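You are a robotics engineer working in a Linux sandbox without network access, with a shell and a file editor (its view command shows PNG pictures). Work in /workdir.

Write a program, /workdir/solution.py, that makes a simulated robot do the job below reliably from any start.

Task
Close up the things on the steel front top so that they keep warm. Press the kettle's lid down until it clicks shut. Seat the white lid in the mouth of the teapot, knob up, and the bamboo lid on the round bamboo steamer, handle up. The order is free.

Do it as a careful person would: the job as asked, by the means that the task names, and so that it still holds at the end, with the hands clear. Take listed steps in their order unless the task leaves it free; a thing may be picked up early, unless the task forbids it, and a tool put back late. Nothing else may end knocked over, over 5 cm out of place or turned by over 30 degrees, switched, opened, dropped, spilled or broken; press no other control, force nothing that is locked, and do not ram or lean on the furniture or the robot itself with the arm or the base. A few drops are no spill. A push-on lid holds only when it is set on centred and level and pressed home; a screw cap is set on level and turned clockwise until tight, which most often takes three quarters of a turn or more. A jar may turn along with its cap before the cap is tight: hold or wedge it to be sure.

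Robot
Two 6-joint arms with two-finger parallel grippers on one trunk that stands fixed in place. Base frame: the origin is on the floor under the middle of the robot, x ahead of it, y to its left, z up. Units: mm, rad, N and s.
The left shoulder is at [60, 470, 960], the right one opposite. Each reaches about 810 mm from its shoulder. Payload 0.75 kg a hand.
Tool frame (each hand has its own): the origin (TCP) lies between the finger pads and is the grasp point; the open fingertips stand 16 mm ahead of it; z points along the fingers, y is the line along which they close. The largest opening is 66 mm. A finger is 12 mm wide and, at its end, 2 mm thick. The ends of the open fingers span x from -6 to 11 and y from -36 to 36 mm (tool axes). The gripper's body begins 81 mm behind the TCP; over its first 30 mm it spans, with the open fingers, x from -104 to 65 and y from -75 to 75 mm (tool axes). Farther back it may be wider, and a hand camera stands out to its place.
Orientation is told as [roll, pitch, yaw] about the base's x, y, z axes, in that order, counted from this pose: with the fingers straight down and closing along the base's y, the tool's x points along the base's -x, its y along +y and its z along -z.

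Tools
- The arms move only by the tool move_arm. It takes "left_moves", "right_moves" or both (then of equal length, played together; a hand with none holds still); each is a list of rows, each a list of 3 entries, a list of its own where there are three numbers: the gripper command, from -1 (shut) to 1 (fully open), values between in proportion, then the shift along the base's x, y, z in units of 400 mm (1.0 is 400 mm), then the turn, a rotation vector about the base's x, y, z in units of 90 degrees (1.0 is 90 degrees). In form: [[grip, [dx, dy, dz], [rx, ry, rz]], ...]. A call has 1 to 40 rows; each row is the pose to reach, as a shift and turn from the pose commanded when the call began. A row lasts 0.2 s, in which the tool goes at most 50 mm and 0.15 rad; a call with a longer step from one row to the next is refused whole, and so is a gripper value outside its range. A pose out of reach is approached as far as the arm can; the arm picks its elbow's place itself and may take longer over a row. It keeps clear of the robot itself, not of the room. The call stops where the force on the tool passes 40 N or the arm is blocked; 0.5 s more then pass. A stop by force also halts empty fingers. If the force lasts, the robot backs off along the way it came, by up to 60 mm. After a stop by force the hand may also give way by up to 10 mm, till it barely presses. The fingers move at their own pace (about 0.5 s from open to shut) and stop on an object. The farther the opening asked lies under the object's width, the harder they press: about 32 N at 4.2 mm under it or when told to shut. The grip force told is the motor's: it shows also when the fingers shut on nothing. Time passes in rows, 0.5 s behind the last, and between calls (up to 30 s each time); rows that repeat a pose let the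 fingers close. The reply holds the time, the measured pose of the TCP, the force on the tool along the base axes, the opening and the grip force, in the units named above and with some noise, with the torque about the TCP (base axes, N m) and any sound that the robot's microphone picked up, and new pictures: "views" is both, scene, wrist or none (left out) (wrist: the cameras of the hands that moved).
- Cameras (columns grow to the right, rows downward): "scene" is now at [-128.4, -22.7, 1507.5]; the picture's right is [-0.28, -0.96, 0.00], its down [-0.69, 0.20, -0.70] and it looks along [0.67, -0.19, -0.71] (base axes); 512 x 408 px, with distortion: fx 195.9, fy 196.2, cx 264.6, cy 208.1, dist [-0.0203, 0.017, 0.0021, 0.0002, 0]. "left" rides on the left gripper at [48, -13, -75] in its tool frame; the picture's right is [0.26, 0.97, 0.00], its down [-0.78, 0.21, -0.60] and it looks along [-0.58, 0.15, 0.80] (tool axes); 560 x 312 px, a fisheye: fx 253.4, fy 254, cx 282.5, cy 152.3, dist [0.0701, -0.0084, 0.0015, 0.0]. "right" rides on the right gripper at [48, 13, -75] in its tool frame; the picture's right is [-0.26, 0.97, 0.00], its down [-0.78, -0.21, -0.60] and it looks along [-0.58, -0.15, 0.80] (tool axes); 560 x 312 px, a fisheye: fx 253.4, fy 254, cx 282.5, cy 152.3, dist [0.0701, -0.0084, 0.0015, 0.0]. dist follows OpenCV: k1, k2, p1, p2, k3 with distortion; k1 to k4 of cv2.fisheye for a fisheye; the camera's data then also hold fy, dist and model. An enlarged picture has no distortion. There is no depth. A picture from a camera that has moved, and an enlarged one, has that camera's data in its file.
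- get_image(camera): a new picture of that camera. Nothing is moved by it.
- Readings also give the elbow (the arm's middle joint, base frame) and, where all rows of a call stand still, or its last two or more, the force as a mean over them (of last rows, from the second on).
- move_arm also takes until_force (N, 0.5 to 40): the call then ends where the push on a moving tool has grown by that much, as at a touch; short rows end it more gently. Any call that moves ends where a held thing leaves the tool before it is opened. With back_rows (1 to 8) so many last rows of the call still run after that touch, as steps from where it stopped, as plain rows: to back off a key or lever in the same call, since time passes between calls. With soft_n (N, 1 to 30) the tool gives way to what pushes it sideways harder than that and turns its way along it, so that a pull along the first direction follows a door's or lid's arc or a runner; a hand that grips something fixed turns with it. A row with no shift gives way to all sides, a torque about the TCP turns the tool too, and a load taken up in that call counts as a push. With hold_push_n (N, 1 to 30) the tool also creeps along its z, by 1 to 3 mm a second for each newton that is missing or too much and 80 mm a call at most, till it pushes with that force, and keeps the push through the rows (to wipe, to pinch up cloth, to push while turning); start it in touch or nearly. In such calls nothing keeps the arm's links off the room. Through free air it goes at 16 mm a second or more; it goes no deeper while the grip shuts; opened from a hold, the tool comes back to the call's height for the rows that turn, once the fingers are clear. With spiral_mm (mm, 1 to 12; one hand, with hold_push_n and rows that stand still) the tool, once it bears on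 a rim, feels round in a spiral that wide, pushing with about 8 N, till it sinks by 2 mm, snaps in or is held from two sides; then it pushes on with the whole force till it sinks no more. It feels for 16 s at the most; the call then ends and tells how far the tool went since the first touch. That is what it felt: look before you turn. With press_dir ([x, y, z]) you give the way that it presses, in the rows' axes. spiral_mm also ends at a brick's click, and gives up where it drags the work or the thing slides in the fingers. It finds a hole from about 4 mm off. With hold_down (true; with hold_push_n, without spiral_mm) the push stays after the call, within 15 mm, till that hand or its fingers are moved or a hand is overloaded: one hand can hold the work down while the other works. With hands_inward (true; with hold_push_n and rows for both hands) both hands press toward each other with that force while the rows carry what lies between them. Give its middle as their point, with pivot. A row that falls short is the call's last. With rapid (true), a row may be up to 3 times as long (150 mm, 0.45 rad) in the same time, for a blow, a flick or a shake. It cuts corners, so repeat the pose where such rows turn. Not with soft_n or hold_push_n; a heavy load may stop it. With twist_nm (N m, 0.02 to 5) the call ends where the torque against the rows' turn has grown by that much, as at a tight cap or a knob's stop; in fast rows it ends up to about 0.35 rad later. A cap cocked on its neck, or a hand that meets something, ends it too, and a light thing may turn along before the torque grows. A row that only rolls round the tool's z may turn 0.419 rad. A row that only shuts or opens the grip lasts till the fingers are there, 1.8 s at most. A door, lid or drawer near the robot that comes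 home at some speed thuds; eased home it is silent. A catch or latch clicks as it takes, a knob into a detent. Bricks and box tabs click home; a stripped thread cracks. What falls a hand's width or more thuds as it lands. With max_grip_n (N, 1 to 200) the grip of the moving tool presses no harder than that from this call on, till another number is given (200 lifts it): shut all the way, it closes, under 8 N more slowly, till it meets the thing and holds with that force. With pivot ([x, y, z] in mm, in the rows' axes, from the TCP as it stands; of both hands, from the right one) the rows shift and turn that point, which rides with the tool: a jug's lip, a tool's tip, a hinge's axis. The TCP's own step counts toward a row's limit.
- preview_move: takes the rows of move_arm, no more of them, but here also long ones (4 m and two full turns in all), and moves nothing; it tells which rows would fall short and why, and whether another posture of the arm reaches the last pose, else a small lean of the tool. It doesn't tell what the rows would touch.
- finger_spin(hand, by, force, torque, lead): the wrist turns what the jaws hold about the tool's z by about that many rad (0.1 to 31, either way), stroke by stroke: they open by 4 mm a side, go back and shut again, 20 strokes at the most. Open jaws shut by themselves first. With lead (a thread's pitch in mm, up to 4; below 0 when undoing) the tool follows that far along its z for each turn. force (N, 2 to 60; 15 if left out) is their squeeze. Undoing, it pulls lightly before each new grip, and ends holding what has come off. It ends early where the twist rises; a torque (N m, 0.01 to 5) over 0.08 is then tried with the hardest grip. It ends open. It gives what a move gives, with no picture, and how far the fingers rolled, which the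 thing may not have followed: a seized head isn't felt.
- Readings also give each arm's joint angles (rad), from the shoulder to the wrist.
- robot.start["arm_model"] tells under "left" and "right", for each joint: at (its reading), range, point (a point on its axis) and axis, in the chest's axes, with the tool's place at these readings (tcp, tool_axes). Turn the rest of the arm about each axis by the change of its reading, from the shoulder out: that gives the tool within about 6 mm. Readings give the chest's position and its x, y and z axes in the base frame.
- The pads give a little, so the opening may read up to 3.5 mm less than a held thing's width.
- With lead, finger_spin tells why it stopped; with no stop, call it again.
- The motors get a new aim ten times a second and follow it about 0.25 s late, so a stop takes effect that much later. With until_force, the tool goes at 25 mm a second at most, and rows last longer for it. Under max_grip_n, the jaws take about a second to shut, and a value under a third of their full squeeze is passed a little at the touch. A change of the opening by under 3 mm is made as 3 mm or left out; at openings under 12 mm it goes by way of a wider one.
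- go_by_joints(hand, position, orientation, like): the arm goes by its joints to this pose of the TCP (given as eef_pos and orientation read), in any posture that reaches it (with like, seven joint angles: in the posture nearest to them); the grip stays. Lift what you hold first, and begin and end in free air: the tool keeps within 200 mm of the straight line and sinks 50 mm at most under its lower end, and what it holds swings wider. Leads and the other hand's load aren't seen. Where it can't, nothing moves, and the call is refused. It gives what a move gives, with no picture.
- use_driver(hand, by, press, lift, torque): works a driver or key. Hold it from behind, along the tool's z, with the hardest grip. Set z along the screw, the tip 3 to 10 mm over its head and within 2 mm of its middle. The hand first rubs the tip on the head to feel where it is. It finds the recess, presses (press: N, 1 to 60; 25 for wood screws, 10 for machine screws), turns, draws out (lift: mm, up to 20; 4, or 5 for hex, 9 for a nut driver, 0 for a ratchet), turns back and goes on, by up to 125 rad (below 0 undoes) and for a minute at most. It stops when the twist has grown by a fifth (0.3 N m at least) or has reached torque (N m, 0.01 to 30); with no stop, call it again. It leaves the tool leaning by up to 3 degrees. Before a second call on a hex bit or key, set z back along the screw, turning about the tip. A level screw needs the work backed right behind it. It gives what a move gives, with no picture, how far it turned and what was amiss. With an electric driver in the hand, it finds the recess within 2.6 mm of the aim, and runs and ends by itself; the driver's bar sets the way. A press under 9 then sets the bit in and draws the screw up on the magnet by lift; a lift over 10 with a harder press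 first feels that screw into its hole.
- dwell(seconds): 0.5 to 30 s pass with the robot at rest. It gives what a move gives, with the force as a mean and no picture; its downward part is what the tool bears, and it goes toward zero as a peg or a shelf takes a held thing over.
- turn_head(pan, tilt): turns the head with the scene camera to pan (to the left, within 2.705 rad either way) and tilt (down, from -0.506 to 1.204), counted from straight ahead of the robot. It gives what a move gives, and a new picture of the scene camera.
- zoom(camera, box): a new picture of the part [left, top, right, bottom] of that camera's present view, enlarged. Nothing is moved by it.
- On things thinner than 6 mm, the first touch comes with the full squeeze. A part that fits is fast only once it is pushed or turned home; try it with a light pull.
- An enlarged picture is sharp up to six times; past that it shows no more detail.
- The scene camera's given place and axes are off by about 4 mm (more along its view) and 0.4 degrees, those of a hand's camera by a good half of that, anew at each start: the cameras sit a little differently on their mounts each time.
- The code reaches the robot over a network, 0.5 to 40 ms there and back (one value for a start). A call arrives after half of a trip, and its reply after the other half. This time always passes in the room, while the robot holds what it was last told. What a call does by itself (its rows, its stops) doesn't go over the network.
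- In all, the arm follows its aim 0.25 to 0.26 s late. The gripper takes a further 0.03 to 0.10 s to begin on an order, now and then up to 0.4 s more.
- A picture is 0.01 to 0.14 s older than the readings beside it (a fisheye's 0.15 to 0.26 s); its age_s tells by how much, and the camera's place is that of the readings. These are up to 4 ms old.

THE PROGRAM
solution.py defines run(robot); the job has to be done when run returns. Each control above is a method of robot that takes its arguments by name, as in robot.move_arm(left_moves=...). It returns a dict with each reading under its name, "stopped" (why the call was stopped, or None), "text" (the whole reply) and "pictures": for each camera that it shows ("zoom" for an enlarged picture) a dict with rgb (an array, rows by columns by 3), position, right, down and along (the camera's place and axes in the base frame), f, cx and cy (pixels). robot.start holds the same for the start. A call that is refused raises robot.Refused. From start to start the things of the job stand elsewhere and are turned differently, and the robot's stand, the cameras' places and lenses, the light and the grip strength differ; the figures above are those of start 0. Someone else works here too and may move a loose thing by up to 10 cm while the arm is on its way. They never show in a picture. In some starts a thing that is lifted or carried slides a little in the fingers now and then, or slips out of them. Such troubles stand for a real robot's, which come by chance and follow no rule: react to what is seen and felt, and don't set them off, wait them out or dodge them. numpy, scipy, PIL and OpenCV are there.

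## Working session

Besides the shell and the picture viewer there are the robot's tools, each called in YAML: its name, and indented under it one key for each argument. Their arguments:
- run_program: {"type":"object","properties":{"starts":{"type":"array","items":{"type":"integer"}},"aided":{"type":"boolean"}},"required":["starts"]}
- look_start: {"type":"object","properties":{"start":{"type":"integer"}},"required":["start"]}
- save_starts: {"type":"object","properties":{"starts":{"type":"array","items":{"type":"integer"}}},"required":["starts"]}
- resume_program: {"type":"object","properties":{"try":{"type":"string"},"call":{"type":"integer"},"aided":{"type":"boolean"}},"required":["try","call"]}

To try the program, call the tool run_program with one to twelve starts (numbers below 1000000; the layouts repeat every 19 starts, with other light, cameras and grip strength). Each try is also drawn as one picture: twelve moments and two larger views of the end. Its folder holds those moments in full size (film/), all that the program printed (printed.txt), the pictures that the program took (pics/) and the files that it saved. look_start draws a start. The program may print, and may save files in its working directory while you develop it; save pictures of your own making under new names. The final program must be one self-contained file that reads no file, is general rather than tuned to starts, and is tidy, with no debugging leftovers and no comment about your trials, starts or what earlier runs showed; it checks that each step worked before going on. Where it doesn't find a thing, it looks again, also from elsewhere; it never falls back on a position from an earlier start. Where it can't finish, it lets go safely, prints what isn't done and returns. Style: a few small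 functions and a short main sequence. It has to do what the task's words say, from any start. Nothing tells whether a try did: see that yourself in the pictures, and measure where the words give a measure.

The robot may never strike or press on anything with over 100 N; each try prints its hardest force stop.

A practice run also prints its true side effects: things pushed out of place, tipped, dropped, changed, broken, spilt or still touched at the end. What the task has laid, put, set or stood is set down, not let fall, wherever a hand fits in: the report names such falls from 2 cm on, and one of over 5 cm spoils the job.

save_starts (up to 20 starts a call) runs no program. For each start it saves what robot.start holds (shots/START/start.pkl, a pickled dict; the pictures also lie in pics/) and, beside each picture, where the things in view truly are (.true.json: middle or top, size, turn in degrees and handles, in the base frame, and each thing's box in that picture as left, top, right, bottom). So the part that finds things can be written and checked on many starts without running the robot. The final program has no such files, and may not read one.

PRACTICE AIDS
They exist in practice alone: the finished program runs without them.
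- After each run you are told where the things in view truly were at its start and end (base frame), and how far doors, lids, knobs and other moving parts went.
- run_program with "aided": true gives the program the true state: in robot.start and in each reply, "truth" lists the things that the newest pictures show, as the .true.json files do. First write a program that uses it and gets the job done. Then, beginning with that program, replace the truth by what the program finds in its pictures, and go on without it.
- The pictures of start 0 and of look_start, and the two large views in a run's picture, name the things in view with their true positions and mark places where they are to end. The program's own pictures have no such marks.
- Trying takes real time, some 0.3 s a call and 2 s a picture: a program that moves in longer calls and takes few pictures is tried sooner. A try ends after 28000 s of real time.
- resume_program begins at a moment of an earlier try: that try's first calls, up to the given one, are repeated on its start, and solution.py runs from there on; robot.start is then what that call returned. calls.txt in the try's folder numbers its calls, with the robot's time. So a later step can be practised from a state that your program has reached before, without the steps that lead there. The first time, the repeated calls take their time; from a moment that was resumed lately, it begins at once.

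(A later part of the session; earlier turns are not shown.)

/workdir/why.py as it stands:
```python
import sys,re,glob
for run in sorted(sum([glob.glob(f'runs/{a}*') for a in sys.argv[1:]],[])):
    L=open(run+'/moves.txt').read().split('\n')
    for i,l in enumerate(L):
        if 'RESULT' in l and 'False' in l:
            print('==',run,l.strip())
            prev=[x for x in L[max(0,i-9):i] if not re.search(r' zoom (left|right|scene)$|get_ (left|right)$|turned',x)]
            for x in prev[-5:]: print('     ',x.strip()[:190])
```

run_program:
  starts: [59,60,61,62,63,64,65,66,67,68,69,70]
  aided: true

```text
start 59: the program ran to its end; ended at 213 s after 71 calls; force stops 0; side effects: none; picture: runs/024_start59/film.png
truly, at the start (base frame, mm): kettle lid middle [511.0, 257.0, 1056.0], turned to 81.8 degrees (shut 0.0, open 82.0); teapot lid middle [420.0, 150.0, 820.0], turned -90.0 degrees; teapot middle [540.0, 94.0, 859.0], turned -90.0 degrees; steamer lid middle [427.0, -399.0, 826.0], turned 85.0 degrees; bamboo steamer middle [460.0, -140.0, 836.0], turned -90.0 degrees
truly, at the end (base frame, mm): kettle lid middle [511.0, 307.0, 999.0], turned to -0.0 degrees (shut 0.0, open 82.0); teapot lid middle [544.0, 87.0, 929.0], turned -88.0 degrees; teapot middle [541.0, 92.0, 859.0], turned -88.0 degrees; steamer lid middle [465.0, -144.0, 889.0], turned 38.0 degrees; bamboo steamer middle [463.0, -141.0, 836.0], turned -90.0 degrees; kettle middle [510.0, 279.0, 898.0], turned -90.0 degrees; kettle switch middle [413.0, 255.0, 822.0], turned to 0.0 degrees (shut 0.0, open 14.0)
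truly, parts that move: kettle lid turns from 0 (shut) to 82 (open) degrees: 81.8 at the start, -0 to 81.8 on the way, -0 at the end; kettle switch turns from 0 (shut) to 14 (open) degrees: 0 at the start, 0 to 0 on the way, 0 at the end
True
True
True

start 60: the program ran to its end; ended at 216 s after 70 calls; force stops 0; side effects: none; picture: runs/024_start60/film.png
truly, at the start (base frame, mm): kettle lid middle [561.0, 257.0, 1056.0], turned to 81.8 degrees (shut 0.0, open 82.0); teapot lid middle [437.0, 65.0, 820.0], turned -113.0 degrees; teapot middle [590.0, 94.0, 859.0], turned -90.0 degrees; steamer lid middle [541.0, -428.0, 826.0], turned 166.0 degrees; bamboo steamer middle [509.0, -163.0, 836.0], turned 0.0 degrees
truly, at the end (base frame, mm): kettle lid middle [561.0, 307.0, 999.0], turned to -0.0 degrees (shut 0.0, open 82.0); teapot lid middle [590.0, 89.0, 929.0], turned -115.0 degrees; teapot middle [591.0, 94.0, 859.0], turned -91.0 degrees; steamer lid middle [510.0, -160.0, 889.0], turned -143.0 degrees; bamboo steamer middle [510.0, -162.0, 836.0], turned 0.0 degrees
truly, parts that move: kettle lid turns from 0 (shut) to 82 (open) degrees: 81.8 at the start, -0 to 81.8 on the way, -0 at the end; kettle switch turns from 0 (shut) to 14 (open) degrees: 0 at the start, 0 to 0 on the way, 0 at the end
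True
True
True

start 61: the program ran to its end; ended at 216 s after 71 calls; force stops 0; side effects: none; picture: runs/024_start61/film.png
truly, at the start (base frame, mm): kettle lid middle [511.0, 257.0, 1056.0], turned to 81.8 degrees (shut 0.0, open 82.0); teapot lid middle [404.0, 66.0, 820.0], turned 77.0 degrees; teapot middle [540.0, 94.0, 859.0], turned -90.0 degrees; steamer lid middle [422.0, -459.0, 826.0], turned -179.0 degrees; bamboo steamer middle [529.0, -188.0, 836.0], turned -9.0 degrees
truly, at the end (base frame, mm): kettle lid middle [511.0, 307.0, 999.0], turned to -0.0 degrees (shut 0.0, open 82.0); teapot lid middle [540.0, 87.0, 929.0], turned 80.0 degrees; teapot middle [540.0, 93.0, 859.0], turned -90.0 degrees; steamer lid middle [532.0, -191.0, 889.0], turned -151.0 degrees; bamboo steamer middle [530.0, -188.0, 836.0], turned -9.0 degrees; kettle middle [510.0, 279.0, 898.0], turned -90.0 degrees; kettle switch middle [414.0, 255.0, 822.0], turned to 0.0 degrees (shut 0.0, open 14.0)
truly, parts that move: kettle lid turns from 0 (shut) to 82 (open) degrees: 81.8 at the start, -0 to 81.8 on the way, -0 at the end; kettle switch turns from 0 (shut) to 14 (open) degrees: 0 at the start, 0 to 0 on the way, 0 at the end
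True
True
True

start 62: the program ran to its end; ended at 290 s after 101 calls; force stops 0; side effects: none; picture: runs/024_start62/film.png
truly, at the start (base frame, mm): kettle lid middle [511.0, 207.0, 1056.0], turned to 81.8 degrees (shut 0.0, open 82.0); teapot lid middle [389.0, -9.0, 820.0], turned 99.0 degrees; teapot middle [540.0, 44.0, 859.0], turned -90.0 degrees; steamer lid middle [459.0, -414.0, 826.0], turned 6.0 degrees; bamboo steamer middle [460.0, -190.0, 836.0], turned -90.0 degrees; kettle middle [510.0, 229.0, 898.0], turned -90.0 degrees; kettle switch middle [413.0, 205.0, 822.0], turned to 0.0 degrees (shut 0.0, open 14.0)
truly, at the end (base frame, mm): kettle lid middle [511.0, 257.0, 999.0], turned to -0.0 degrees (shut 0.0, open 82.0); teapot lid middle [542.0, 37.0, 929.0], turned 95.0 degrees; teapot middle [540.0, 43.0, 859.0], turned -90.0 degrees; steamer lid middle [463.0, -189.0, 889.0], turned 36.0 degrees; bamboo steamer middle [461.0, -190.0, 836.0], turned -90.0 degrees
truly, parts that move: kettle lid turns from 0 (shut) to 82 (open) degrees: 81.8 at the start, -0 to 81.8 on the way, -0 at the end; kettle switch turns from 0 (shut) to 14 (open) degrees: 0 at the start, 0 to 0 on the way, 0 at the end
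True
True
False
False
True

start 63: the program ran to its end; ended at 216 s after 71 calls; force stops 0; side effects: none; picture: runs/024_start63/film.png
truly, at the start (base frame, mm): kettle lid middle [561.0, 307.0, 1056.0], turned to 81.8 degrees (shut 0.0, open 82.0); teapot lid middle [452.0, 95.0, 820.0], turned -177.0 degrees; teapot middle [590.0, 144.0, 859.0], turned -90.0 degrees; steamer lid middle [495.0, -344.0, 826.0], turned 19.0 degrees; bamboo steamer middle [510.0, -90.0, 836.0], turned -90.0 degrees
truly, at the end (base frame, mm): kettle lid middle [561.0, 357.0, 999.0], turned to -0.0 degrees (shut 0.0, open 82.0); teapot lid middle [593.0, 139.0, 929.0], turned -178.0 degrees; teapot middle [590.0, 143.0, 859.0], turned -90.0 degrees; steamer lid middle [508.0, -84.0, 889.0], turned 42.0 degrees; bamboo steamer middle [509.0, -87.0, 836.0], turned -90.0 degrees; kettle switch middle [464.0, 305.0, 822.0], turned to 0.0 degrees (shut 0.0, open 14.0); kettle middle [560.0, 329.0, 898.0], turned -90.0 degrees
truly, parts that move: kettle lid turns from 0 (shut) to 82 (open) degrees: 81.8 at the start, -0 to 81.8 on the way, -0 at the end; kettle switch turns from 0 (shut) to 14 (open) degrees: 0 at the start, 0 to 0 on the way, 0 at the end
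True
True
True

start 64: the program ran to its end; ended at 261 s after 86 calls; force stops 0; side effects: none; picture: runs/024_start64/film.png
truly, at the start (base frame, mm): kettle lid middle [511.0, 257.0, 1056.0], turned to 81.8 degrees (shut 0.0, open 82.0); teapot lid middle [412.0, 66.0, 820.0], turned 179.0 degrees; teapot middle [540.0, 94.0, 859.0], turned -90.0 degrees; steamer lid middle [475.0, -449.0, 826.0], turned -159.0 degrees; bamboo steamer middle [460.0, -140.0, 836.0], turned -90.0 degrees
truly, at the end (base frame, mm): kettle lid middle [511.0, 307.0, 999.0], turned to -0.0 degrees (shut 0.0, open 82.0); teapot lid middle [578.0, -1.0, 929.0], turned -179.0 degrees; teapot middle [578.0, 6.0, 859.0], turned -91.0 degrees; steamer lid middle [464.0, -141.0, 889.0], turned -144.0 degrees; bamboo steamer middle [461.0, -141.0, 836.0], turned -90.0 degrees; kettle middle [510.0, 279.0, 898.0], turned -90.0 degrees; kettle switch middle [413.0, 255.0, 822.0], turned to 0.0 degrees (shut 0.0, open 14.0)
truly, parts that move: kettle lid turns from 0 (shut) to 82 (open) degrees: 81.8 at the start, -0 to 81.8 on the way, -0 at the end; kettle switch turns from 0 (shut) to 14 (open) degrees: 0 at the start, 0 to 0 on the way, 0 at the end
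True
True
True

start 65: the program ran to its end; ended at 275 s after 98 calls; force stops 0; side effects: none; picture: runs/024_start65/film.png
truly, at the start (base frame, mm): kettle lid middle [461.0, 307.0, 1056.0], turned to 81.8 degrees (shut 0.0, open 82.0); teapot lid middle [331.0, 98.0, 820.0], turned 79.0 degrees; teapot middle [490.0, 144.0, 859.0], turned -90.0 degrees; steamer lid middle [416.0, -394.0, 826.0], turned 52.0 degrees; bamboo steamer middle [410.0, -90.0, 836.0], turned -90.0 degrees; kettle switch middle [363.0, 305.0, 822.0], turned to 0.0 degrees (shut 0.0, open 14.0); kettle middle [460.0, 329.0, 898.0], turned -90.0 degrees
truly, at the end (base frame, mm): kettle lid middle [461.0, 357.0, 999.0], turned to -0.0 degrees (shut 0.0, open 82.0); teapot lid middle [493.0, 139.0, 929.0], turned 84.0 degrees; teapot middle [491.0, 143.0, 859.0], turned -89.0 degrees; steamer lid middle [416.0, -92.0, 889.0], turned 42.0 degrees; bamboo steamer middle [414.0, -92.0, 836.0], turned -90.0 degrees; kettle middle [460.0, 329.0, 898.0], turned -90.0 degrees; kettle switch middle [364.0, 305.0, 822.0], turned to 0.0 degrees (shut 0.0, open 14.0)
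truly, parts that move: kettle lid turns from 0 (shut) to 82 (open) degrees: 81.8 at the start, -0 to 81.8 on the way, -0 at the end; kettle switch turns from 0 (shut) to 14 (open) degrees: 0 at the start, 0 to 0 on the way, 0 at the end
True
True
False
True

start 66: the program ran to its end; ended at 207 s after 69 calls; force stops 0; side effects: none; picture: runs/024_start66/film.png
truly, at the start (base frame, mm): kettle lid middle [461.0, 307.0, 1056.0], turned to 81.8 degrees (shut 0.0, open 82.0); teapot lid middle [337.0, 148.0, 820.0], turned 121.0 degrees; teapot middle [490.0, 144.0, 859.0], turned -90.0 degrees; steamer lid middle [437.0, -321.0, 826.0], turned 83.0 degrees; bamboo steamer middle [410.0, -90.0, 836.0], turned -90.0 degrees; kettle middle [460.0, 329.0, 898.0], turned -90.0 degrees; kettle switch middle [363.0, 305.0, 822.0], turned to 0.0 degrees (shut 0.0, open 14.0)
truly, at the end (base frame, mm): kettle lid middle [461.0, 357.0, 999.0], turned to -0.0 degrees (shut 0.0, open 82.0); teapot lid middle [493.0, 140.0, 929.0], turned 121.0 degrees; teapot middle [490.0, 144.0, 859.0], turned -90.0 degrees; steamer lid middle [408.0, -86.0, 889.0], turned 50.0 degrees; bamboo steamer middle [410.0, -88.0, 836.0], turned -90.0 degrees; kettle middle [460.0, 329.0, 898.0], turned -90.0 degrees; kettle switch middle [364.0, 305.0, 822.0], turned to 0.0 degrees (shut 0.0, open 14.0)
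truly, parts that move: kettle lid turns from 0 (shut) to 82 (open) degrees: 81.8 at the start, -0 to 81.8 on the way, -0 at the end; kettle switch turns from 0 (shut) to 14 (open) degrees: 0 at the start, 0 to 0 on the way, 0 at the end
True
True
True

start 67: the program ran to its end; ended at 269 s after 95 calls; force stops 0; side effects: none; picture: runs/024_start67/film.png
truly, at the start (base frame, mm): kettle lid middle [561.0, 207.0, 1056.0], turned to 81.8 degrees (shut 0.0, open 82.0); teapot lid middle [470.0, 100.0, 820.0], turned -90.0 degrees; teapot middle [590.0, 44.0, 859.0], turned -90.0 degrees; steamer lid middle [494.0, -458.0, 826.0], turned -113.0 degrees; bamboo steamer middle [510.0, -190.0, 836.0], turned -90.0 degrees
truly, at the end (base frame, mm): kettle lid middle [561.0, 257.0, 999.0], turned to -0.0 degrees (shut 0.0, open 82.0); teapot lid middle [590.0, 39.0, 929.0], turned -89.0 degrees; teapot middle [590.0, 42.0, 859.0], turned -89.0 degrees; steamer lid middle [513.0, -190.0, 889.0], turned -149.0 degrees; bamboo steamer middle [511.0, -189.0, 836.0], turned -90.0 degrees
truly, parts that move: kettle lid turns from 0 (shut) to 82 (open) degrees: 81.8 at the start, -0 to 81.8 on the way, -0 at the end; kettle switch turns from 0 (shut) to 14 (open) degrees: 0 at the start, 0 to 0 on the way, 0 at the end
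True
True
False
True

start 68: the program ran to its end; ended at 241 s after 80 calls; force stops 0; side effects: none; picture: runs/024_start68/film.png
truly, at the start (base frame, mm): kettle lid middle [511.0, 257.0, 1056.0], turned to 81.8 degrees (shut 0.0, open 82.0); teapot lid middle [395.0, 70.0, 820.0], turned -92.0 degrees; teapot middle [540.0, 94.0, 859.0], turned -90.0 degrees; steamer lid middle [423.0, -398.0, 826.0], turned 96.0 degrees; bamboo steamer middle [460.0, -140.0, 836.0], turned -90.0 degrees
truly, at the end (base frame, mm): kettle lid middle [511.0, 307.0, 999.0], turned to -0.0 degrees (shut 0.0, open 82.0); teapot lid middle [541.0, 89.0, 929.0], turned -91.0 degrees; teapot middle [540.0, 93.0, 859.0], turned -90.0 degrees; steamer lid middle [465.0, -141.0, 889.0], turned 39.0 degrees; bamboo steamer middle [462.0, -140.0, 836.0], turned -90.0 degrees; kettle middle [510.0, 279.0, 898.0], turned -90.0 degrees; kettle switch middle [414.0, 255.0, 822.0], turned to 0.0 degrees (shut 0.0, open 14.0)
truly, parts that move: kettle lid turns from 0 (shut) to 82 (open) degrees: 81.8 at the start, -0 to 81.8 on the way, -0 at the end; kettle switch turns from 0 (shut) to 14 (open) degrees: 0 at the start, 0 to 0 on the way, 0 at the end
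True
True
False
True

start 69: the program ran to its end; ended at 211 s after 69 calls; force stops 0; side effects: none; picture: runs/024_start69/film.png
truly, at the start (base frame, mm): kettle lid middle [511.0, 257.0, 1056.0], turned to 81.8 degrees (shut 0.0, open 82.0); teapot lid middle [420.0, 150.0, 820.0], turned -90.0 degrees; teapot middle [540.0, 94.0, 859.0], turned -90.0 degrees; steamer lid middle [500.0, -415.0, 826.0], turned 94.0 degrees; bamboo steamer middle [444.0, -179.0, 836.0], turned 79.0 degrees
truly, at the end (base frame, mm): kettle lid middle [511.0, 307.0, 999.0], turned to -0.0 degrees (shut 0.0, open 82.0); teapot lid middle [543.0, 87.0, 929.0], turned -89.0 degrees; teapot middle [540.0, 93.0, 859.0], turned -89.0 degrees; steamer lid middle [448.0, -182.0, 889.0], turned 31.0 degrees; bamboo steamer middle [446.0, -181.0, 836.0], turned 79.0 degrees; kettle middle [510.0, 279.0, 898.0], turned -90.0 degrees; kettle switch middle [414.0, 255.0, 822.0], turned to 0.0 degrees (shut 0.0, open 14.0)
truly, parts that move: kettle lid turns from 0 (shut) to 82 (open) degrees: 81.8 at the start, -0 to 81.8 on the way, -0 at the end; kettle switch turns from 0 (shut) to 14 (open) degrees: 0 at the start, 0 to 0 on the way, 0 at the end
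True
True
True

start 70: the program ran to its end; ended at 237 s after 79 calls; force stops 0; side effects: none; picture: runs/024_start70/film.png
truly, at the start (base frame, mm): kettle lid middle [511.0, 307.0, 1056.0], turned to 81.8 degrees (shut 0.0, open 82.0); teapot lid middle [420.0, 200.0, 820.0], turned -90.0 degrees; teapot middle [540.0, 144.0, 859.0], turned -90.0 degrees; steamer lid middle [452.0, -380.0, 826.0], turned 22.0 degrees; bamboo steamer middle [427.0, -112.0, 836.0], turned -174.0 degrees; kettle switch middle [413.0, 305.0, 822.0], turned to 0.0 degrees (shut 0.0, open 14.0); kettle middle [510.0, 329.0, 898.0], turned -90.0 degrees
truly, at the end (base frame, mm): kettle lid middle [511.0, 357.0, 999.0], turned to -0.0 degrees (shut 0.0, open 82.0); teapot lid middle [542.0, 138.0, 929.0], turned -99.0 degrees; teapot middle [541.0, 143.0, 859.0], turned -90.0 degrees; steamer lid middle [429.0, -109.0, 889.0], turned 44.0 degrees; bamboo steamer middle [428.0, -111.0, 836.0], turned -173.0 degrees; kettle middle [510.0, 329.0, 898.0], turned -90.0 degrees; kettle switch middle [414.0, 305.0, 822.0], turned to 0.0 degrees (shut 0.0, open 14.0)
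truly, parts that move: kettle lid turns from 0 (shut) to 82 (open) degrees: 81.8 at the start, -0 to 81.8 on the way, -0 at the end; kettle switch turns from 0 (shut) to 14 (open) degrees: 0 at the start, 0 to 0 on the way, 0 at the end
True
False
True
True
```

```bash
cd /workdir && python3 why.py 024 | cut -c1-200
```

```text
== runs/024_start62 # RESULT False
      # miss [-0.5  1.3  0. ]
      53 move R n6 d[ 0.2 -0.1 -11. ] -> [ 459.1 -412.7 858.9] [ 0 -21 4] F[ 4 -1 8] w45.1
      # miss [ 0.   1.3 -0.3]
      54 move [steamer lid [459, -415, 826]/0] R n4 d[0. 0. 0.] -> [ 459. -412.3 858.7] [ -1 -21 5] F[-6 -2 4] w7.5
      55 move [steamer lid [459, -412, 826]/0] R n22 d[ 6.5 222.9 98.1] -> [ 467.5 -411.5 935.6] [ 1 -21 3] F[2 0 0] w0.0 ['stopped in row 5 (right hand): the held thing left the tool; the command
== runs/024_start62 # RESULT False
      # miss [-0.5 -0.2  0.5]
      68 move R n6 d[ 0.2 -0.1 -10.5] -> [ 460.2 -408.7 859.9] [ -1 -20 4] F[ 3 -1 8] w44.7
      # miss [-0.6 -0.4 -1.3]
      69 move R n4 d[0. 0. 0.] -> [ 459.9 -408.5 858.9] [ -1 -20 4] F[-5 -3 5] w7.5
      70 move [steamer lid [464, -419, 826]/0] R n22 d[ 5.6 219.1 97.9] -> [ 476.5 -381.2 980.6] [ 1 -23 7] F[-3 0 -2] w0.0 ['heard: thud', 'stopped in row 9 (right hand): the held thing left the 
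== runs/024_start65 # RESULT False
      # miss [ 2.3  1.4 -1.4]
      65 move R n7 d[ 0.4 -0.4 -12.4] -> [ 412.3 -394. 858. ] [ 0 -20 52] F[ 3 -1 7] w45.0
      # miss [ 2.6  0.2 -0.2]
      66 move [steamer lid [415, -392, 826]/0] R n4 d[0. 0. 0.] -> [ 412.3 -394.1 857.6] [ 0 -20 52] F[ 0 -2 7] w7.3
      67 move [steamer lid [425, -388, 826]/0] R n25 d[ 2.9 302.1 99.2] -> [ 426.7 -354.8 980.6] [ -3 -22 52] F[0 1 2] w0.0 ['heard: thud', 'stopped in row 9 (right hand): the held thing left the 
== runs/024_start67 # RESULT False
      # miss [-0.9 -0.3  0.2]
      56 move R n6 d[ 0. -0.4 -10.8] -> [ 493.7 -456.8 857.5] [ 0 -20 64] F[ 4 -1 7] w45.1
      # miss [-0.4 -0.9 -0.6]
      57 move [steamer lid [495, -458, 826]/0] R n4 d[0. 0. 0.] -> [ 493.3 -456.8 856.7] [ 0 -20 64] F[ 1 -2 7] w7.1
      58 move [steamer lid [526, -266, 897]/0] R n23 d[ 20. 267.9 100.1] -> [ 527.9 -200.7 991. ] [ -4 -21 33] F[-2 0 -2] w0.0 ['stopped in row 17 (right hand): the held thing left the tool; the c
== runs/024_start68 # RESULT False
      47 move [steamer lid [472, -438, 826]/0] R n13 d[ -2.5 42.1 -42.7] -> [ 426.5 -406. 891.4] [ 0 -20 96] F[ 2 -1 7] w45.0
      # c048 steamer lid [ 429.2 -398.2  804.6] lean [-3.3 -3.3] m0.12 off guess [ 2.3 -0.6  2.9]
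      49 move R n4 d[0. 0. 0.] -> [ 426. -405.9 890.7] [ 0 -20 96] F[ 1 -1 5] w45.0
      50 move R n17 d[ -6. 0. 219.3] -> [ 423.8 -407.3 1102.3] [ 1 -20 96] F[11 -1 8] w45.0
      51 move R n25 d[-133.8 -112.7 47.7] -> [ 286.9 -517.8 1155.4] [-1 -9 0] F[ 4 -1 9] w45.0
== runs/024_start70 # RESULT False
      16 move [teapot lid [436, 104, 820]/0] L n17 d[ 1.8 -0.2 -158. ] -> [340.9 223.6 881. ] [ 0 -45 -15] F[-6 7 5] w65.9
      # c017 teapot lid [418.1 171.5 837.6] lean [1.8 1.5] m0.24 off guess [ -3.2 -27.3  37.6]
      18 move L n4 d[0. 0. 0.] -> [340.5 223.1 880.7] [ 1 -45 -15] F[-3 10 2] w44.9
      19 move L n17 d[ 0. 0. 229.3] -> [ 345.3 217.6 1102.7] [ 1 -44 -16] F[ 8 -11 5] w44.9
      20 move L n20 d[-55.3 302.4 47.3] -> [ 290.3 523.5 1155.7] [ -2 -10 1] F[9 3 9] w44.9
```

run_program:
  starts: [71,72,73,74,75,76,77,78,79,80,81,82]
  aided: true

```text
start 71: the program ran to its end; ended at 183 s after 71 calls; force stops 0; side effects: none; picture: runs/025_start71/film.png
truly, at the start (base frame, mm): kettle lid middle [461.0, 307.0, 1056.0], turned to 81.8 degrees (shut 0.0, open 82.0); teapot lid middle [355.0, 156.0, 820.0], turned 177.0 degrees; teapot middle [490.0, 144.0, 859.0], turned -90.0 degrees; steamer lid middle [445.0, -369.0, 826.0], turned 170.0 degrees; bamboo steamer middle [396.0, -136.0, 836.0], turned -87.0 degrees; kettle switch middle [363.0, 305.0, 822.0], turned to 0.0 degrees (shut 0.0, open 14.0); kettle middle [460.0, 329.0, 898.0], turned -90.0 degrees
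truly, at the end (base frame, mm): kettle lid middle [461.0, 357.0, 999.0], turned to -0.0 degrees (shut 0.0, open 82.0); teapot lid middle [492.0, 141.0, 929.0], turned 178.0 degrees; teapot middle [491.0, 143.0, 859.0], turned -90.0 degrees; steamer lid middle [390.0, -127.0, 889.0], turned -129.0 degrees; bamboo steamer middle [391.0, -130.0, 836.0], turned -88.0 degrees; kettle middle [460.0, 329.0, 898.0], turned -90.0 degrees; kettle switch middle [364.0, 305.0, 822.0], turned to 0.0 degrees (shut 0.0, open 14.0)
truly, parts that move: kettle lid turns from 0 (shut) to 82 (open) degrees: 81.8 at the start, -0 to 81.8 on the way, -0 at the end; kettle switch turns from 0 (shut) to 14 (open) degrees: 0 at the start, 0 to 0 on the way, 0 at the end
True
True
True

start 72: the program ran to its end; ended at 188 s after 73 calls; force stops 0; side effects: none; picture: runs/025_start72/film.png
truly, at the start (base frame, mm): kettle lid middle [461.0, 307.0, 1056.0], turned to 81.8 degrees (shut 0.0, open 82.0); teapot lid middle [351.0, 110.0, 820.0], turned 176.0 degrees; teapot middle [490.0, 144.0, 859.0], turned -90.0 degrees; steamer lid middle [439.0, -340.0, 826.0], turned -88.0 degrees; bamboo steamer middle [410.0, -90.0, 836.0], turned -90.0 degrees
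truly, at the end (base frame, mm): kettle lid middle [462.0, 357.0, 999.0], turned to -0.0 degrees (shut 0.0, open 82.0); teapot lid middle [496.0, 138.0, 929.0], turned 172.0 degrees; teapot middle [494.0, 142.0, 859.0], turned -88.0 degrees; steamer lid middle [416.0, -92.0, 889.0], turned -134.0 degrees; bamboo steamer middle [413.0, -92.0, 836.0], turned -90.0 degrees; kettle middle [461.0, 329.0, 898.0], turned -91.0 degrees; kettle switch middle [364.0, 305.0, 822.0], turned to 0.0 degrees (shut 0.0, open 14.0)
truly, parts that move: kettle lid turns from 0 (shut) to 82 (open) degrees: 81.8 at the start, -0 to 81.8 on the way, -0 at the end; kettle switch turns from 0 (shut) to 14 (open) degrees: 0 at the start, 0 to 0 on the way, 0 at the end
True
True
True

start 73: the program ran to its end; ended at 232 s after 96 calls; force stops 0; side effects: none; picture: runs/025_start73/film.png
truly, at the start (base frame, mm): kettle lid middle [511.0, 257.0, 1056.0], turned to 81.8 degrees (shut 0.0, open 82.0); teapot lid middle [400.0, 98.0, 820.0], turned -175.0 degrees; teapot middle [540.0, 94.0, 859.0], turned -90.0 degrees; steamer lid middle [497.0, -445.0, 826.0], turned 2.0 degrees; bamboo steamer middle [460.0, -140.0, 836.0], turned -90.0 degrees
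truly, at the end (base frame, mm): kettle lid middle [511.0, 307.0, 999.0], turned to -0.0 degrees (shut 0.0, open 82.0); teapot lid middle [543.0, 88.0, 929.0], turned -179.0 degrees; teapot middle [540.0, 94.0, 859.0], turned -90.0 degrees; steamer lid middle [466.0, -142.0, 889.0], turned 37.0 degrees; bamboo steamer middle [463.0, -141.0, 836.0], turned -90.0 degrees; kettle middle [510.0, 279.0, 898.0], turned -90.0 degrees; kettle switch middle [413.0, 256.0, 822.0], turned to 0.0 degrees (shut 0.0, open 14.0)
truly, parts that move: kettle lid turns from 0 (shut) to 82 (open) degrees: 81.8 at the start, -0 to 81.8 on the way, -0 at the end; kettle switch turns from 0 (shut) to 14 (open) degrees: 0 at the start, 0 to 0 on the way, 0 at the end
True
True
False
True

start 74: the program ran to its end; ended at 194 s after 75 calls; force stops 0; side effects: none; picture: runs/025_start74/film.png
truly, at the start (base frame, mm): kettle lid middle [511.0, 257.0, 1056.0], turned to 81.8 degrees (shut 0.0, open 82.0); teapot lid middle [420.0, 150.0, 820.0], turned -90.0 degrees; teapot middle [540.0, 94.0, 859.0], turned -90.0 degrees; steamer lid middle [437.0, -385.0, 826.0], turned -14.0 degrees; bamboo steamer middle [460.0, -140.0, 836.0], turned -90.0 degrees
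truly, at the end (base frame, mm): kettle lid middle [511.0, 307.0, 999.0], turned to -0.0 degrees (shut 0.0, open 82.0); teapot lid middle [543.0, 89.0, 929.0], turned -91.0 degrees; teapot middle [540.0, 93.0, 859.0], turned -90.0 degrees; steamer lid middle [467.0, -143.0, 889.0], turned 37.0 degrees; bamboo steamer middle [465.0, -142.0, 836.0], turned -90.0 degrees; kettle middle [510.0, 279.0, 898.0], turned -90.0 degrees; kettle switch middle [413.0, 255.0, 822.0], turned to 0.0 degrees (shut 0.0, open 14.0)
truly, parts that move: kettle lid turns from 0 (shut) to 82 (open) degrees: 81.8 at the start, -0 to 81.8 on the way, -0 at the end; kettle switch turns from 0 (shut) to 14 (open) degrees: 0 at the start, 0 to 0 on the way, 0 at the end
True
True
True

start 75: the program ran to its end; ended at 213 s after 81 calls; force stops 0; side effects: none; picture: runs/025_start75/film.png
truly, at the start (base frame, mm): kettle lid middle [461.0, 307.0, 1056.0], turned to 81.8 degrees (shut 0.0, open 82.0); teapot lid middle [349.0, 132.0, 820.0], turned -110.0 degrees; teapot middle [490.0, 144.0, 859.0], turned -90.0 degrees; steamer lid middle [452.0, -348.0, 826.0], turned 92.0 degrees; bamboo steamer middle [410.0, -90.0, 836.0], turned -90.0 degrees
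truly, at the end (base frame, mm): kettle lid middle [461.0, 357.0, 999.0], turned to -0.0 degrees (shut 0.0, open 82.0); teapot lid middle [489.0, 139.0, 929.0], turned -111.0 degrees; teapot middle [491.0, 143.0, 859.0], turned -90.0 degrees; steamer lid middle [411.0, -86.0, 889.0], turned 49.0 degrees; bamboo steamer middle [411.0, -89.0, 836.0], turned -90.0 degrees; kettle middle [460.0, 329.0, 898.0], turned -90.0 degrees; kettle switch middle [364.0, 305.0, 822.0], turned to 0.0 degrees (shut 0.0, open 14.0)
truly, parts that move: kettle lid turns from 0 (shut) to 82 (open) degrees: 81.8 at the start, -0 to 81.8 on the way, -0 at the end; kettle switch turns from 0 (shut) to 14 (open) degrees: 0 at the start, 0 to 0 on the way, 0 at the end
True
False
True
True

start 76: the program ran to its end; ended at 220 s after 82 calls; force stops 0; side effects: none; picture: runs/025_start76/film.png
truly, at the start (base frame, mm): kettle lid middle [461.0, 207.0, 1056.0], turned to 81.8 degrees (shut 0.0, open 82.0); teapot lid middle [334.0, -1.0, 820.0], turned -20.0 degrees; teapot middle [490.0, 43.0, 859.0], turned -90.0 degrees; steamer lid middle [393.0, -451.0, 826.0], turned 147.0 degrees; bamboo steamer middle [410.0, -190.0, 836.0], turned -90.0 degrees; kettle switch middle [363.0, 204.0, 822.0], turned to 0.0 degrees (shut 0.0, open 14.0); kettle middle [460.0, 228.0, 898.0], turned -90.0 degrees
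truly, at the end (base frame, mm): kettle lid middle [461.0, 256.0, 999.0], turned to -0.0 degrees (shut 0.0, open 82.0); teapot lid middle [493.0, 39.0, 929.0], turned -25.0 degrees; teapot middle [490.0, 43.0, 859.0], turned -90.0 degrees; steamer lid middle [408.0, -184.0, 889.0], turned -143.0 degrees; bamboo steamer middle [409.0, -188.0, 836.0], turned -90.0 degrees; kettle middle [461.0, 228.0, 898.0], turned -90.0 degrees
truly, parts that move: kettle lid turns from 0 (shut) to 82 (open) degrees: 81.8 at the start, -0 to 81.8 on the way, -0 at the end; kettle switch turns from 0 (shut) to 14 (open) degrees: 0 at the start, 0 to 0 on the way, 0 at the end
True
False
True
True

start 77: the program ran to its end; ended at 201 s after 75 calls; force stops 0; side effects: none; picture: runs/025_start77/film.png
truly, at the start (base frame, mm): kettle lid middle [561.0, 257.0, 1056.0], turned to 81.8 degrees (shut 0.0, open 82.0); teapot lid middle [445.0, 73.0, 820.0], turned -53.0 degrees; teapot middle [590.0, 94.0, 859.0], turned -90.0 degrees; steamer lid middle [500.0, -401.0, 826.0], turned -141.0 degrees; bamboo steamer middle [510.0, -140.0, 836.0], turned -90.0 degrees
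truly, at the end (base frame, mm): kettle lid middle [561.0, 307.0, 999.0], turned to -0.0 degrees (shut 0.0, open 82.0); teapot lid middle [591.0, 89.0, 929.0], turned -56.0 degrees; teapot middle [590.0, 94.0, 859.0], turned -90.0 degrees; steamer lid middle [513.0, -138.0, 889.0], turned -141.0 degrees; bamboo steamer middle [511.0, -140.0, 836.0], turned -90.0 degrees
truly, parts that move: kettle lid turns from 0 (shut) to 82 (open) degrees: 81.8 at the start, -0 to 81.8 on the way, -0 at the end; kettle switch turns from 0 (shut) to 14 (open) degrees: 0 at the start, 0 to 0 on the way, 0 at the end
True
True
True

start 78: the program ran to its end; ended at 190 s after 71 calls; force stops 0; side effects: none; picture: runs/025_start78/film.png
truly, at the start (base frame, mm): kettle lid middle [511.0, 257.0, 1056.0], turned to 81.8 degrees (shut 0.0, open 82.0); teapot lid middle [420.0, 150.0, 820.0], turned -90.0 degrees; teapot middle [540.0, 94.0, 859.0], turned -90.0 degrees; steamer lid middle [427.0, -399.0, 826.0], turned 85.0 degrees; bamboo steamer middle [460.0, -140.0, 836.0], turned -90.0 degrees; kettle switch middle [413.0, 255.0, 822.0], turned to 0.0 degrees (shut 0.0, open 14.0); kettle middle [510.0, 279.0, 898.0], turned -90.0 degrees
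truly, at the end (base frame, mm): kettle lid middle [511.0, 307.0, 999.0], turned to -0.0 degrees (shut 0.0, open 82.0); teapot lid middle [543.0, 90.0, 929.0], turned -88.0 degrees; teapot middle [540.0, 94.0, 859.0], turned -90.0 degrees; steamer lid middle [466.0, -139.0, 889.0], turned 37.0 degrees; bamboo steamer middle [463.0, -139.0, 836.0], turned -90.0 degrees; kettle middle [510.0, 279.0, 898.0], turned -90.0 degrees; kettle switch middle [414.0, 255.0, 822.0], turned to 0.0 degrees (shut 0.0, open 14.0)
truly, parts that move: kettle lid turns from 0 (shut) to 82 (open) degrees: 81.8 at the start, -0 to 81.8 on the way, -0 at the end; kettle switch turns from 0 (shut) to 14 (open) degrees: 0 at the start, 0 to 0 on the way, 0 at the end
True
True
True

start 79: the program ran to its end; ended at 194 s after 72 calls; force stops 0; side effects: none; picture: runs/025_start79/film.png
truly, at the start (base frame, mm): kettle lid middle [561.0, 257.0, 1056.0], turned to 81.8 degrees (shut 0.0, open 82.0); teapot lid middle [437.0, 65.0, 820.0], turned -113.0 degrees; teapot middle [590.0, 94.0, 859.0], turned -90.0 degrees; steamer lid middle [541.0, -428.0, 826.0], turned 166.0 degrees; bamboo steamer middle [509.0, -163.0, 836.0], turned 0.0 degrees
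truly, at the end (base frame, mm): kettle lid middle [561.0, 307.0, 999.0], turned to -0.0 degrees (shut 0.0, open 82.0); teapot lid middle [592.0, 88.0, 929.0], turned -114.0 degrees; teapot middle [590.0, 93.0, 859.0], turned -90.0 degrees; steamer lid middle [512.0, -161.0, 889.0], turned -144.0 degrees; bamboo steamer middle [510.0, -162.0, 836.0], turned 0.0 degrees
truly, parts that move: kettle lid turns from 0 (shut) to 82 (open) degrees: 81.8 at the start, -0 to 81.8 on the way, -0 at the end; kettle switch turns from 0 (shut) to 14 (open) degrees: 0 at the start, 0 to 0 on the way, 0 at the end
True
True
True

start 80: the program ran to its end; ended at 182 s after 69 calls; force stops 0; side effects: none; picture: runs/025_start80/film.png
truly, at the start (base frame, mm): kettle lid middle [511.0, 257.0, 1056.0], turned to 81.8 degrees (shut 0.0, open 82.0); teapot lid middle [404.0, 66.0, 820.0], turned 77.0 degrees; teapot middle [540.0, 94.0, 859.0], turned -90.0 degrees; steamer lid middle [422.0, -459.0, 826.0], turned -179.0 degrees; bamboo steamer middle [529.0, -188.0, 836.0], turned -9.0 degrees
truly, at the end (base frame, mm): kettle lid middle [511.0, 306.0, 999.0], turned to -0.0 degrees (shut 0.0, open 82.0); teapot lid middle [541.0, 87.0, 929.0], turned 78.0 degrees; teapot middle [541.0, 93.0, 859.0], turned -90.0 degrees; steamer lid middle [532.0, -191.0, 889.0], turned -153.0 degrees; bamboo steamer middle [530.0, -188.0, 836.0], turned -9.0 degrees; kettle middle [511.0, 278.0, 898.0], turned -90.0 degrees; kettle switch middle [414.0, 255.0, 822.0], turned to 0.0 degrees (shut 0.0, open 14.0)
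truly, parts that move: kettle lid turns from 0 (shut) to 82 (open) degrees: 81.8 at the start, -0 to 81.8 on the way, -0 at the end; kettle switch turns from 0 (shut) to 14 (open) degrees: 0 at the start, 0 to 0 on the way, 0 at the end
True
True
True

start 81: the program ran to its end; ended at 226 s after 81 calls; force stops 0; side effects: none; picture: runs/025_start81/film.png
truly, at the start (base frame, mm): kettle lid middle [511.0, 207.0, 1056.0], turned to 81.8 degrees (shut 0.0, open 82.0); teapot lid middle [389.0, -9.0, 820.0], turned 99.0 degrees; teapot middle [540.0, 43.0, 859.0], turned -90.0 degrees; steamer lid middle [459.0, -414.0, 826.0], turned 6.0 degrees; bamboo steamer middle [460.0, -190.0, 836.0], turned -90.0 degrees
truly, at the end (base frame, mm): kettle lid middle [511.0, 256.0, 999.0], turned to -0.0 degrees (shut 0.0, open 82.0); teapot lid middle [543.0, 38.0, 929.0], turned 96.0 degrees; teapot middle [541.0, 43.0, 859.0], turned -90.0 degrees; steamer lid middle [467.0, -196.0, 889.0], turned 37.0 degrees; bamboo steamer middle [465.0, -194.0, 836.0], turned -90.0 degrees
truly, parts that move: kettle lid turns from 0 (shut) to 82 (open) degrees: 81.8 at the start, -0 to 81.8 on the way, -0 at the end; kettle switch turns from 0 (shut) to 14 (open) degrees: 0 at the start, 0 to 0 on the way, 0 at the end
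True
False
True
True

start 82: the program ran to its end; ended at 220 s after 84 calls; force stops 0; side effects: none; picture: runs/025_start82/film.png
truly, at the start (base frame, mm): kettle lid middle [561.0, 307.0, 1056.0], turned to 81.8 degrees (shut 0.0, open 82.0); teapot lid middle [452.0, 95.0, 820.0], turned -177.0 degrees; teapot middle [590.0, 144.0, 859.0], turned -90.0 degrees; steamer lid middle [495.0, -344.0, 826.0], turned 19.0 degrees; bamboo steamer middle [510.0, -90.0, 836.0], turned -90.0 degrees
truly, at the end (base frame, mm): kettle lid middle [561.0, 357.0, 999.0], turned to -0.0 degrees (shut 0.0, open 82.0); teapot lid middle [594.0, 139.0, 929.0], turned -178.0 degrees; teapot middle [591.0, 143.0, 859.0], turned -90.0 degrees; steamer lid middle [507.0, -82.0, 889.0], turned 42.0 degrees; bamboo steamer middle [508.0, -85.0, 836.0], turned -90.0 degrees; kettle switch middle [464.0, 305.0, 822.0], turned to 0.0 degrees (shut 0.0, open 14.0); kettle middle [560.0, 329.0, 898.0], turned -90.0 degrees
truly, parts that move: kettle lid turns from 0 (shut) to 82 (open) degrees: 81.8 at the start, -0 to 81.8 on the way, -0 at the end; kettle switch turns from 0 (shut) to 14 (open) degrees: 0 at the start, 0 to 0 on the way, 0 at the end
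True
True
False
True
```

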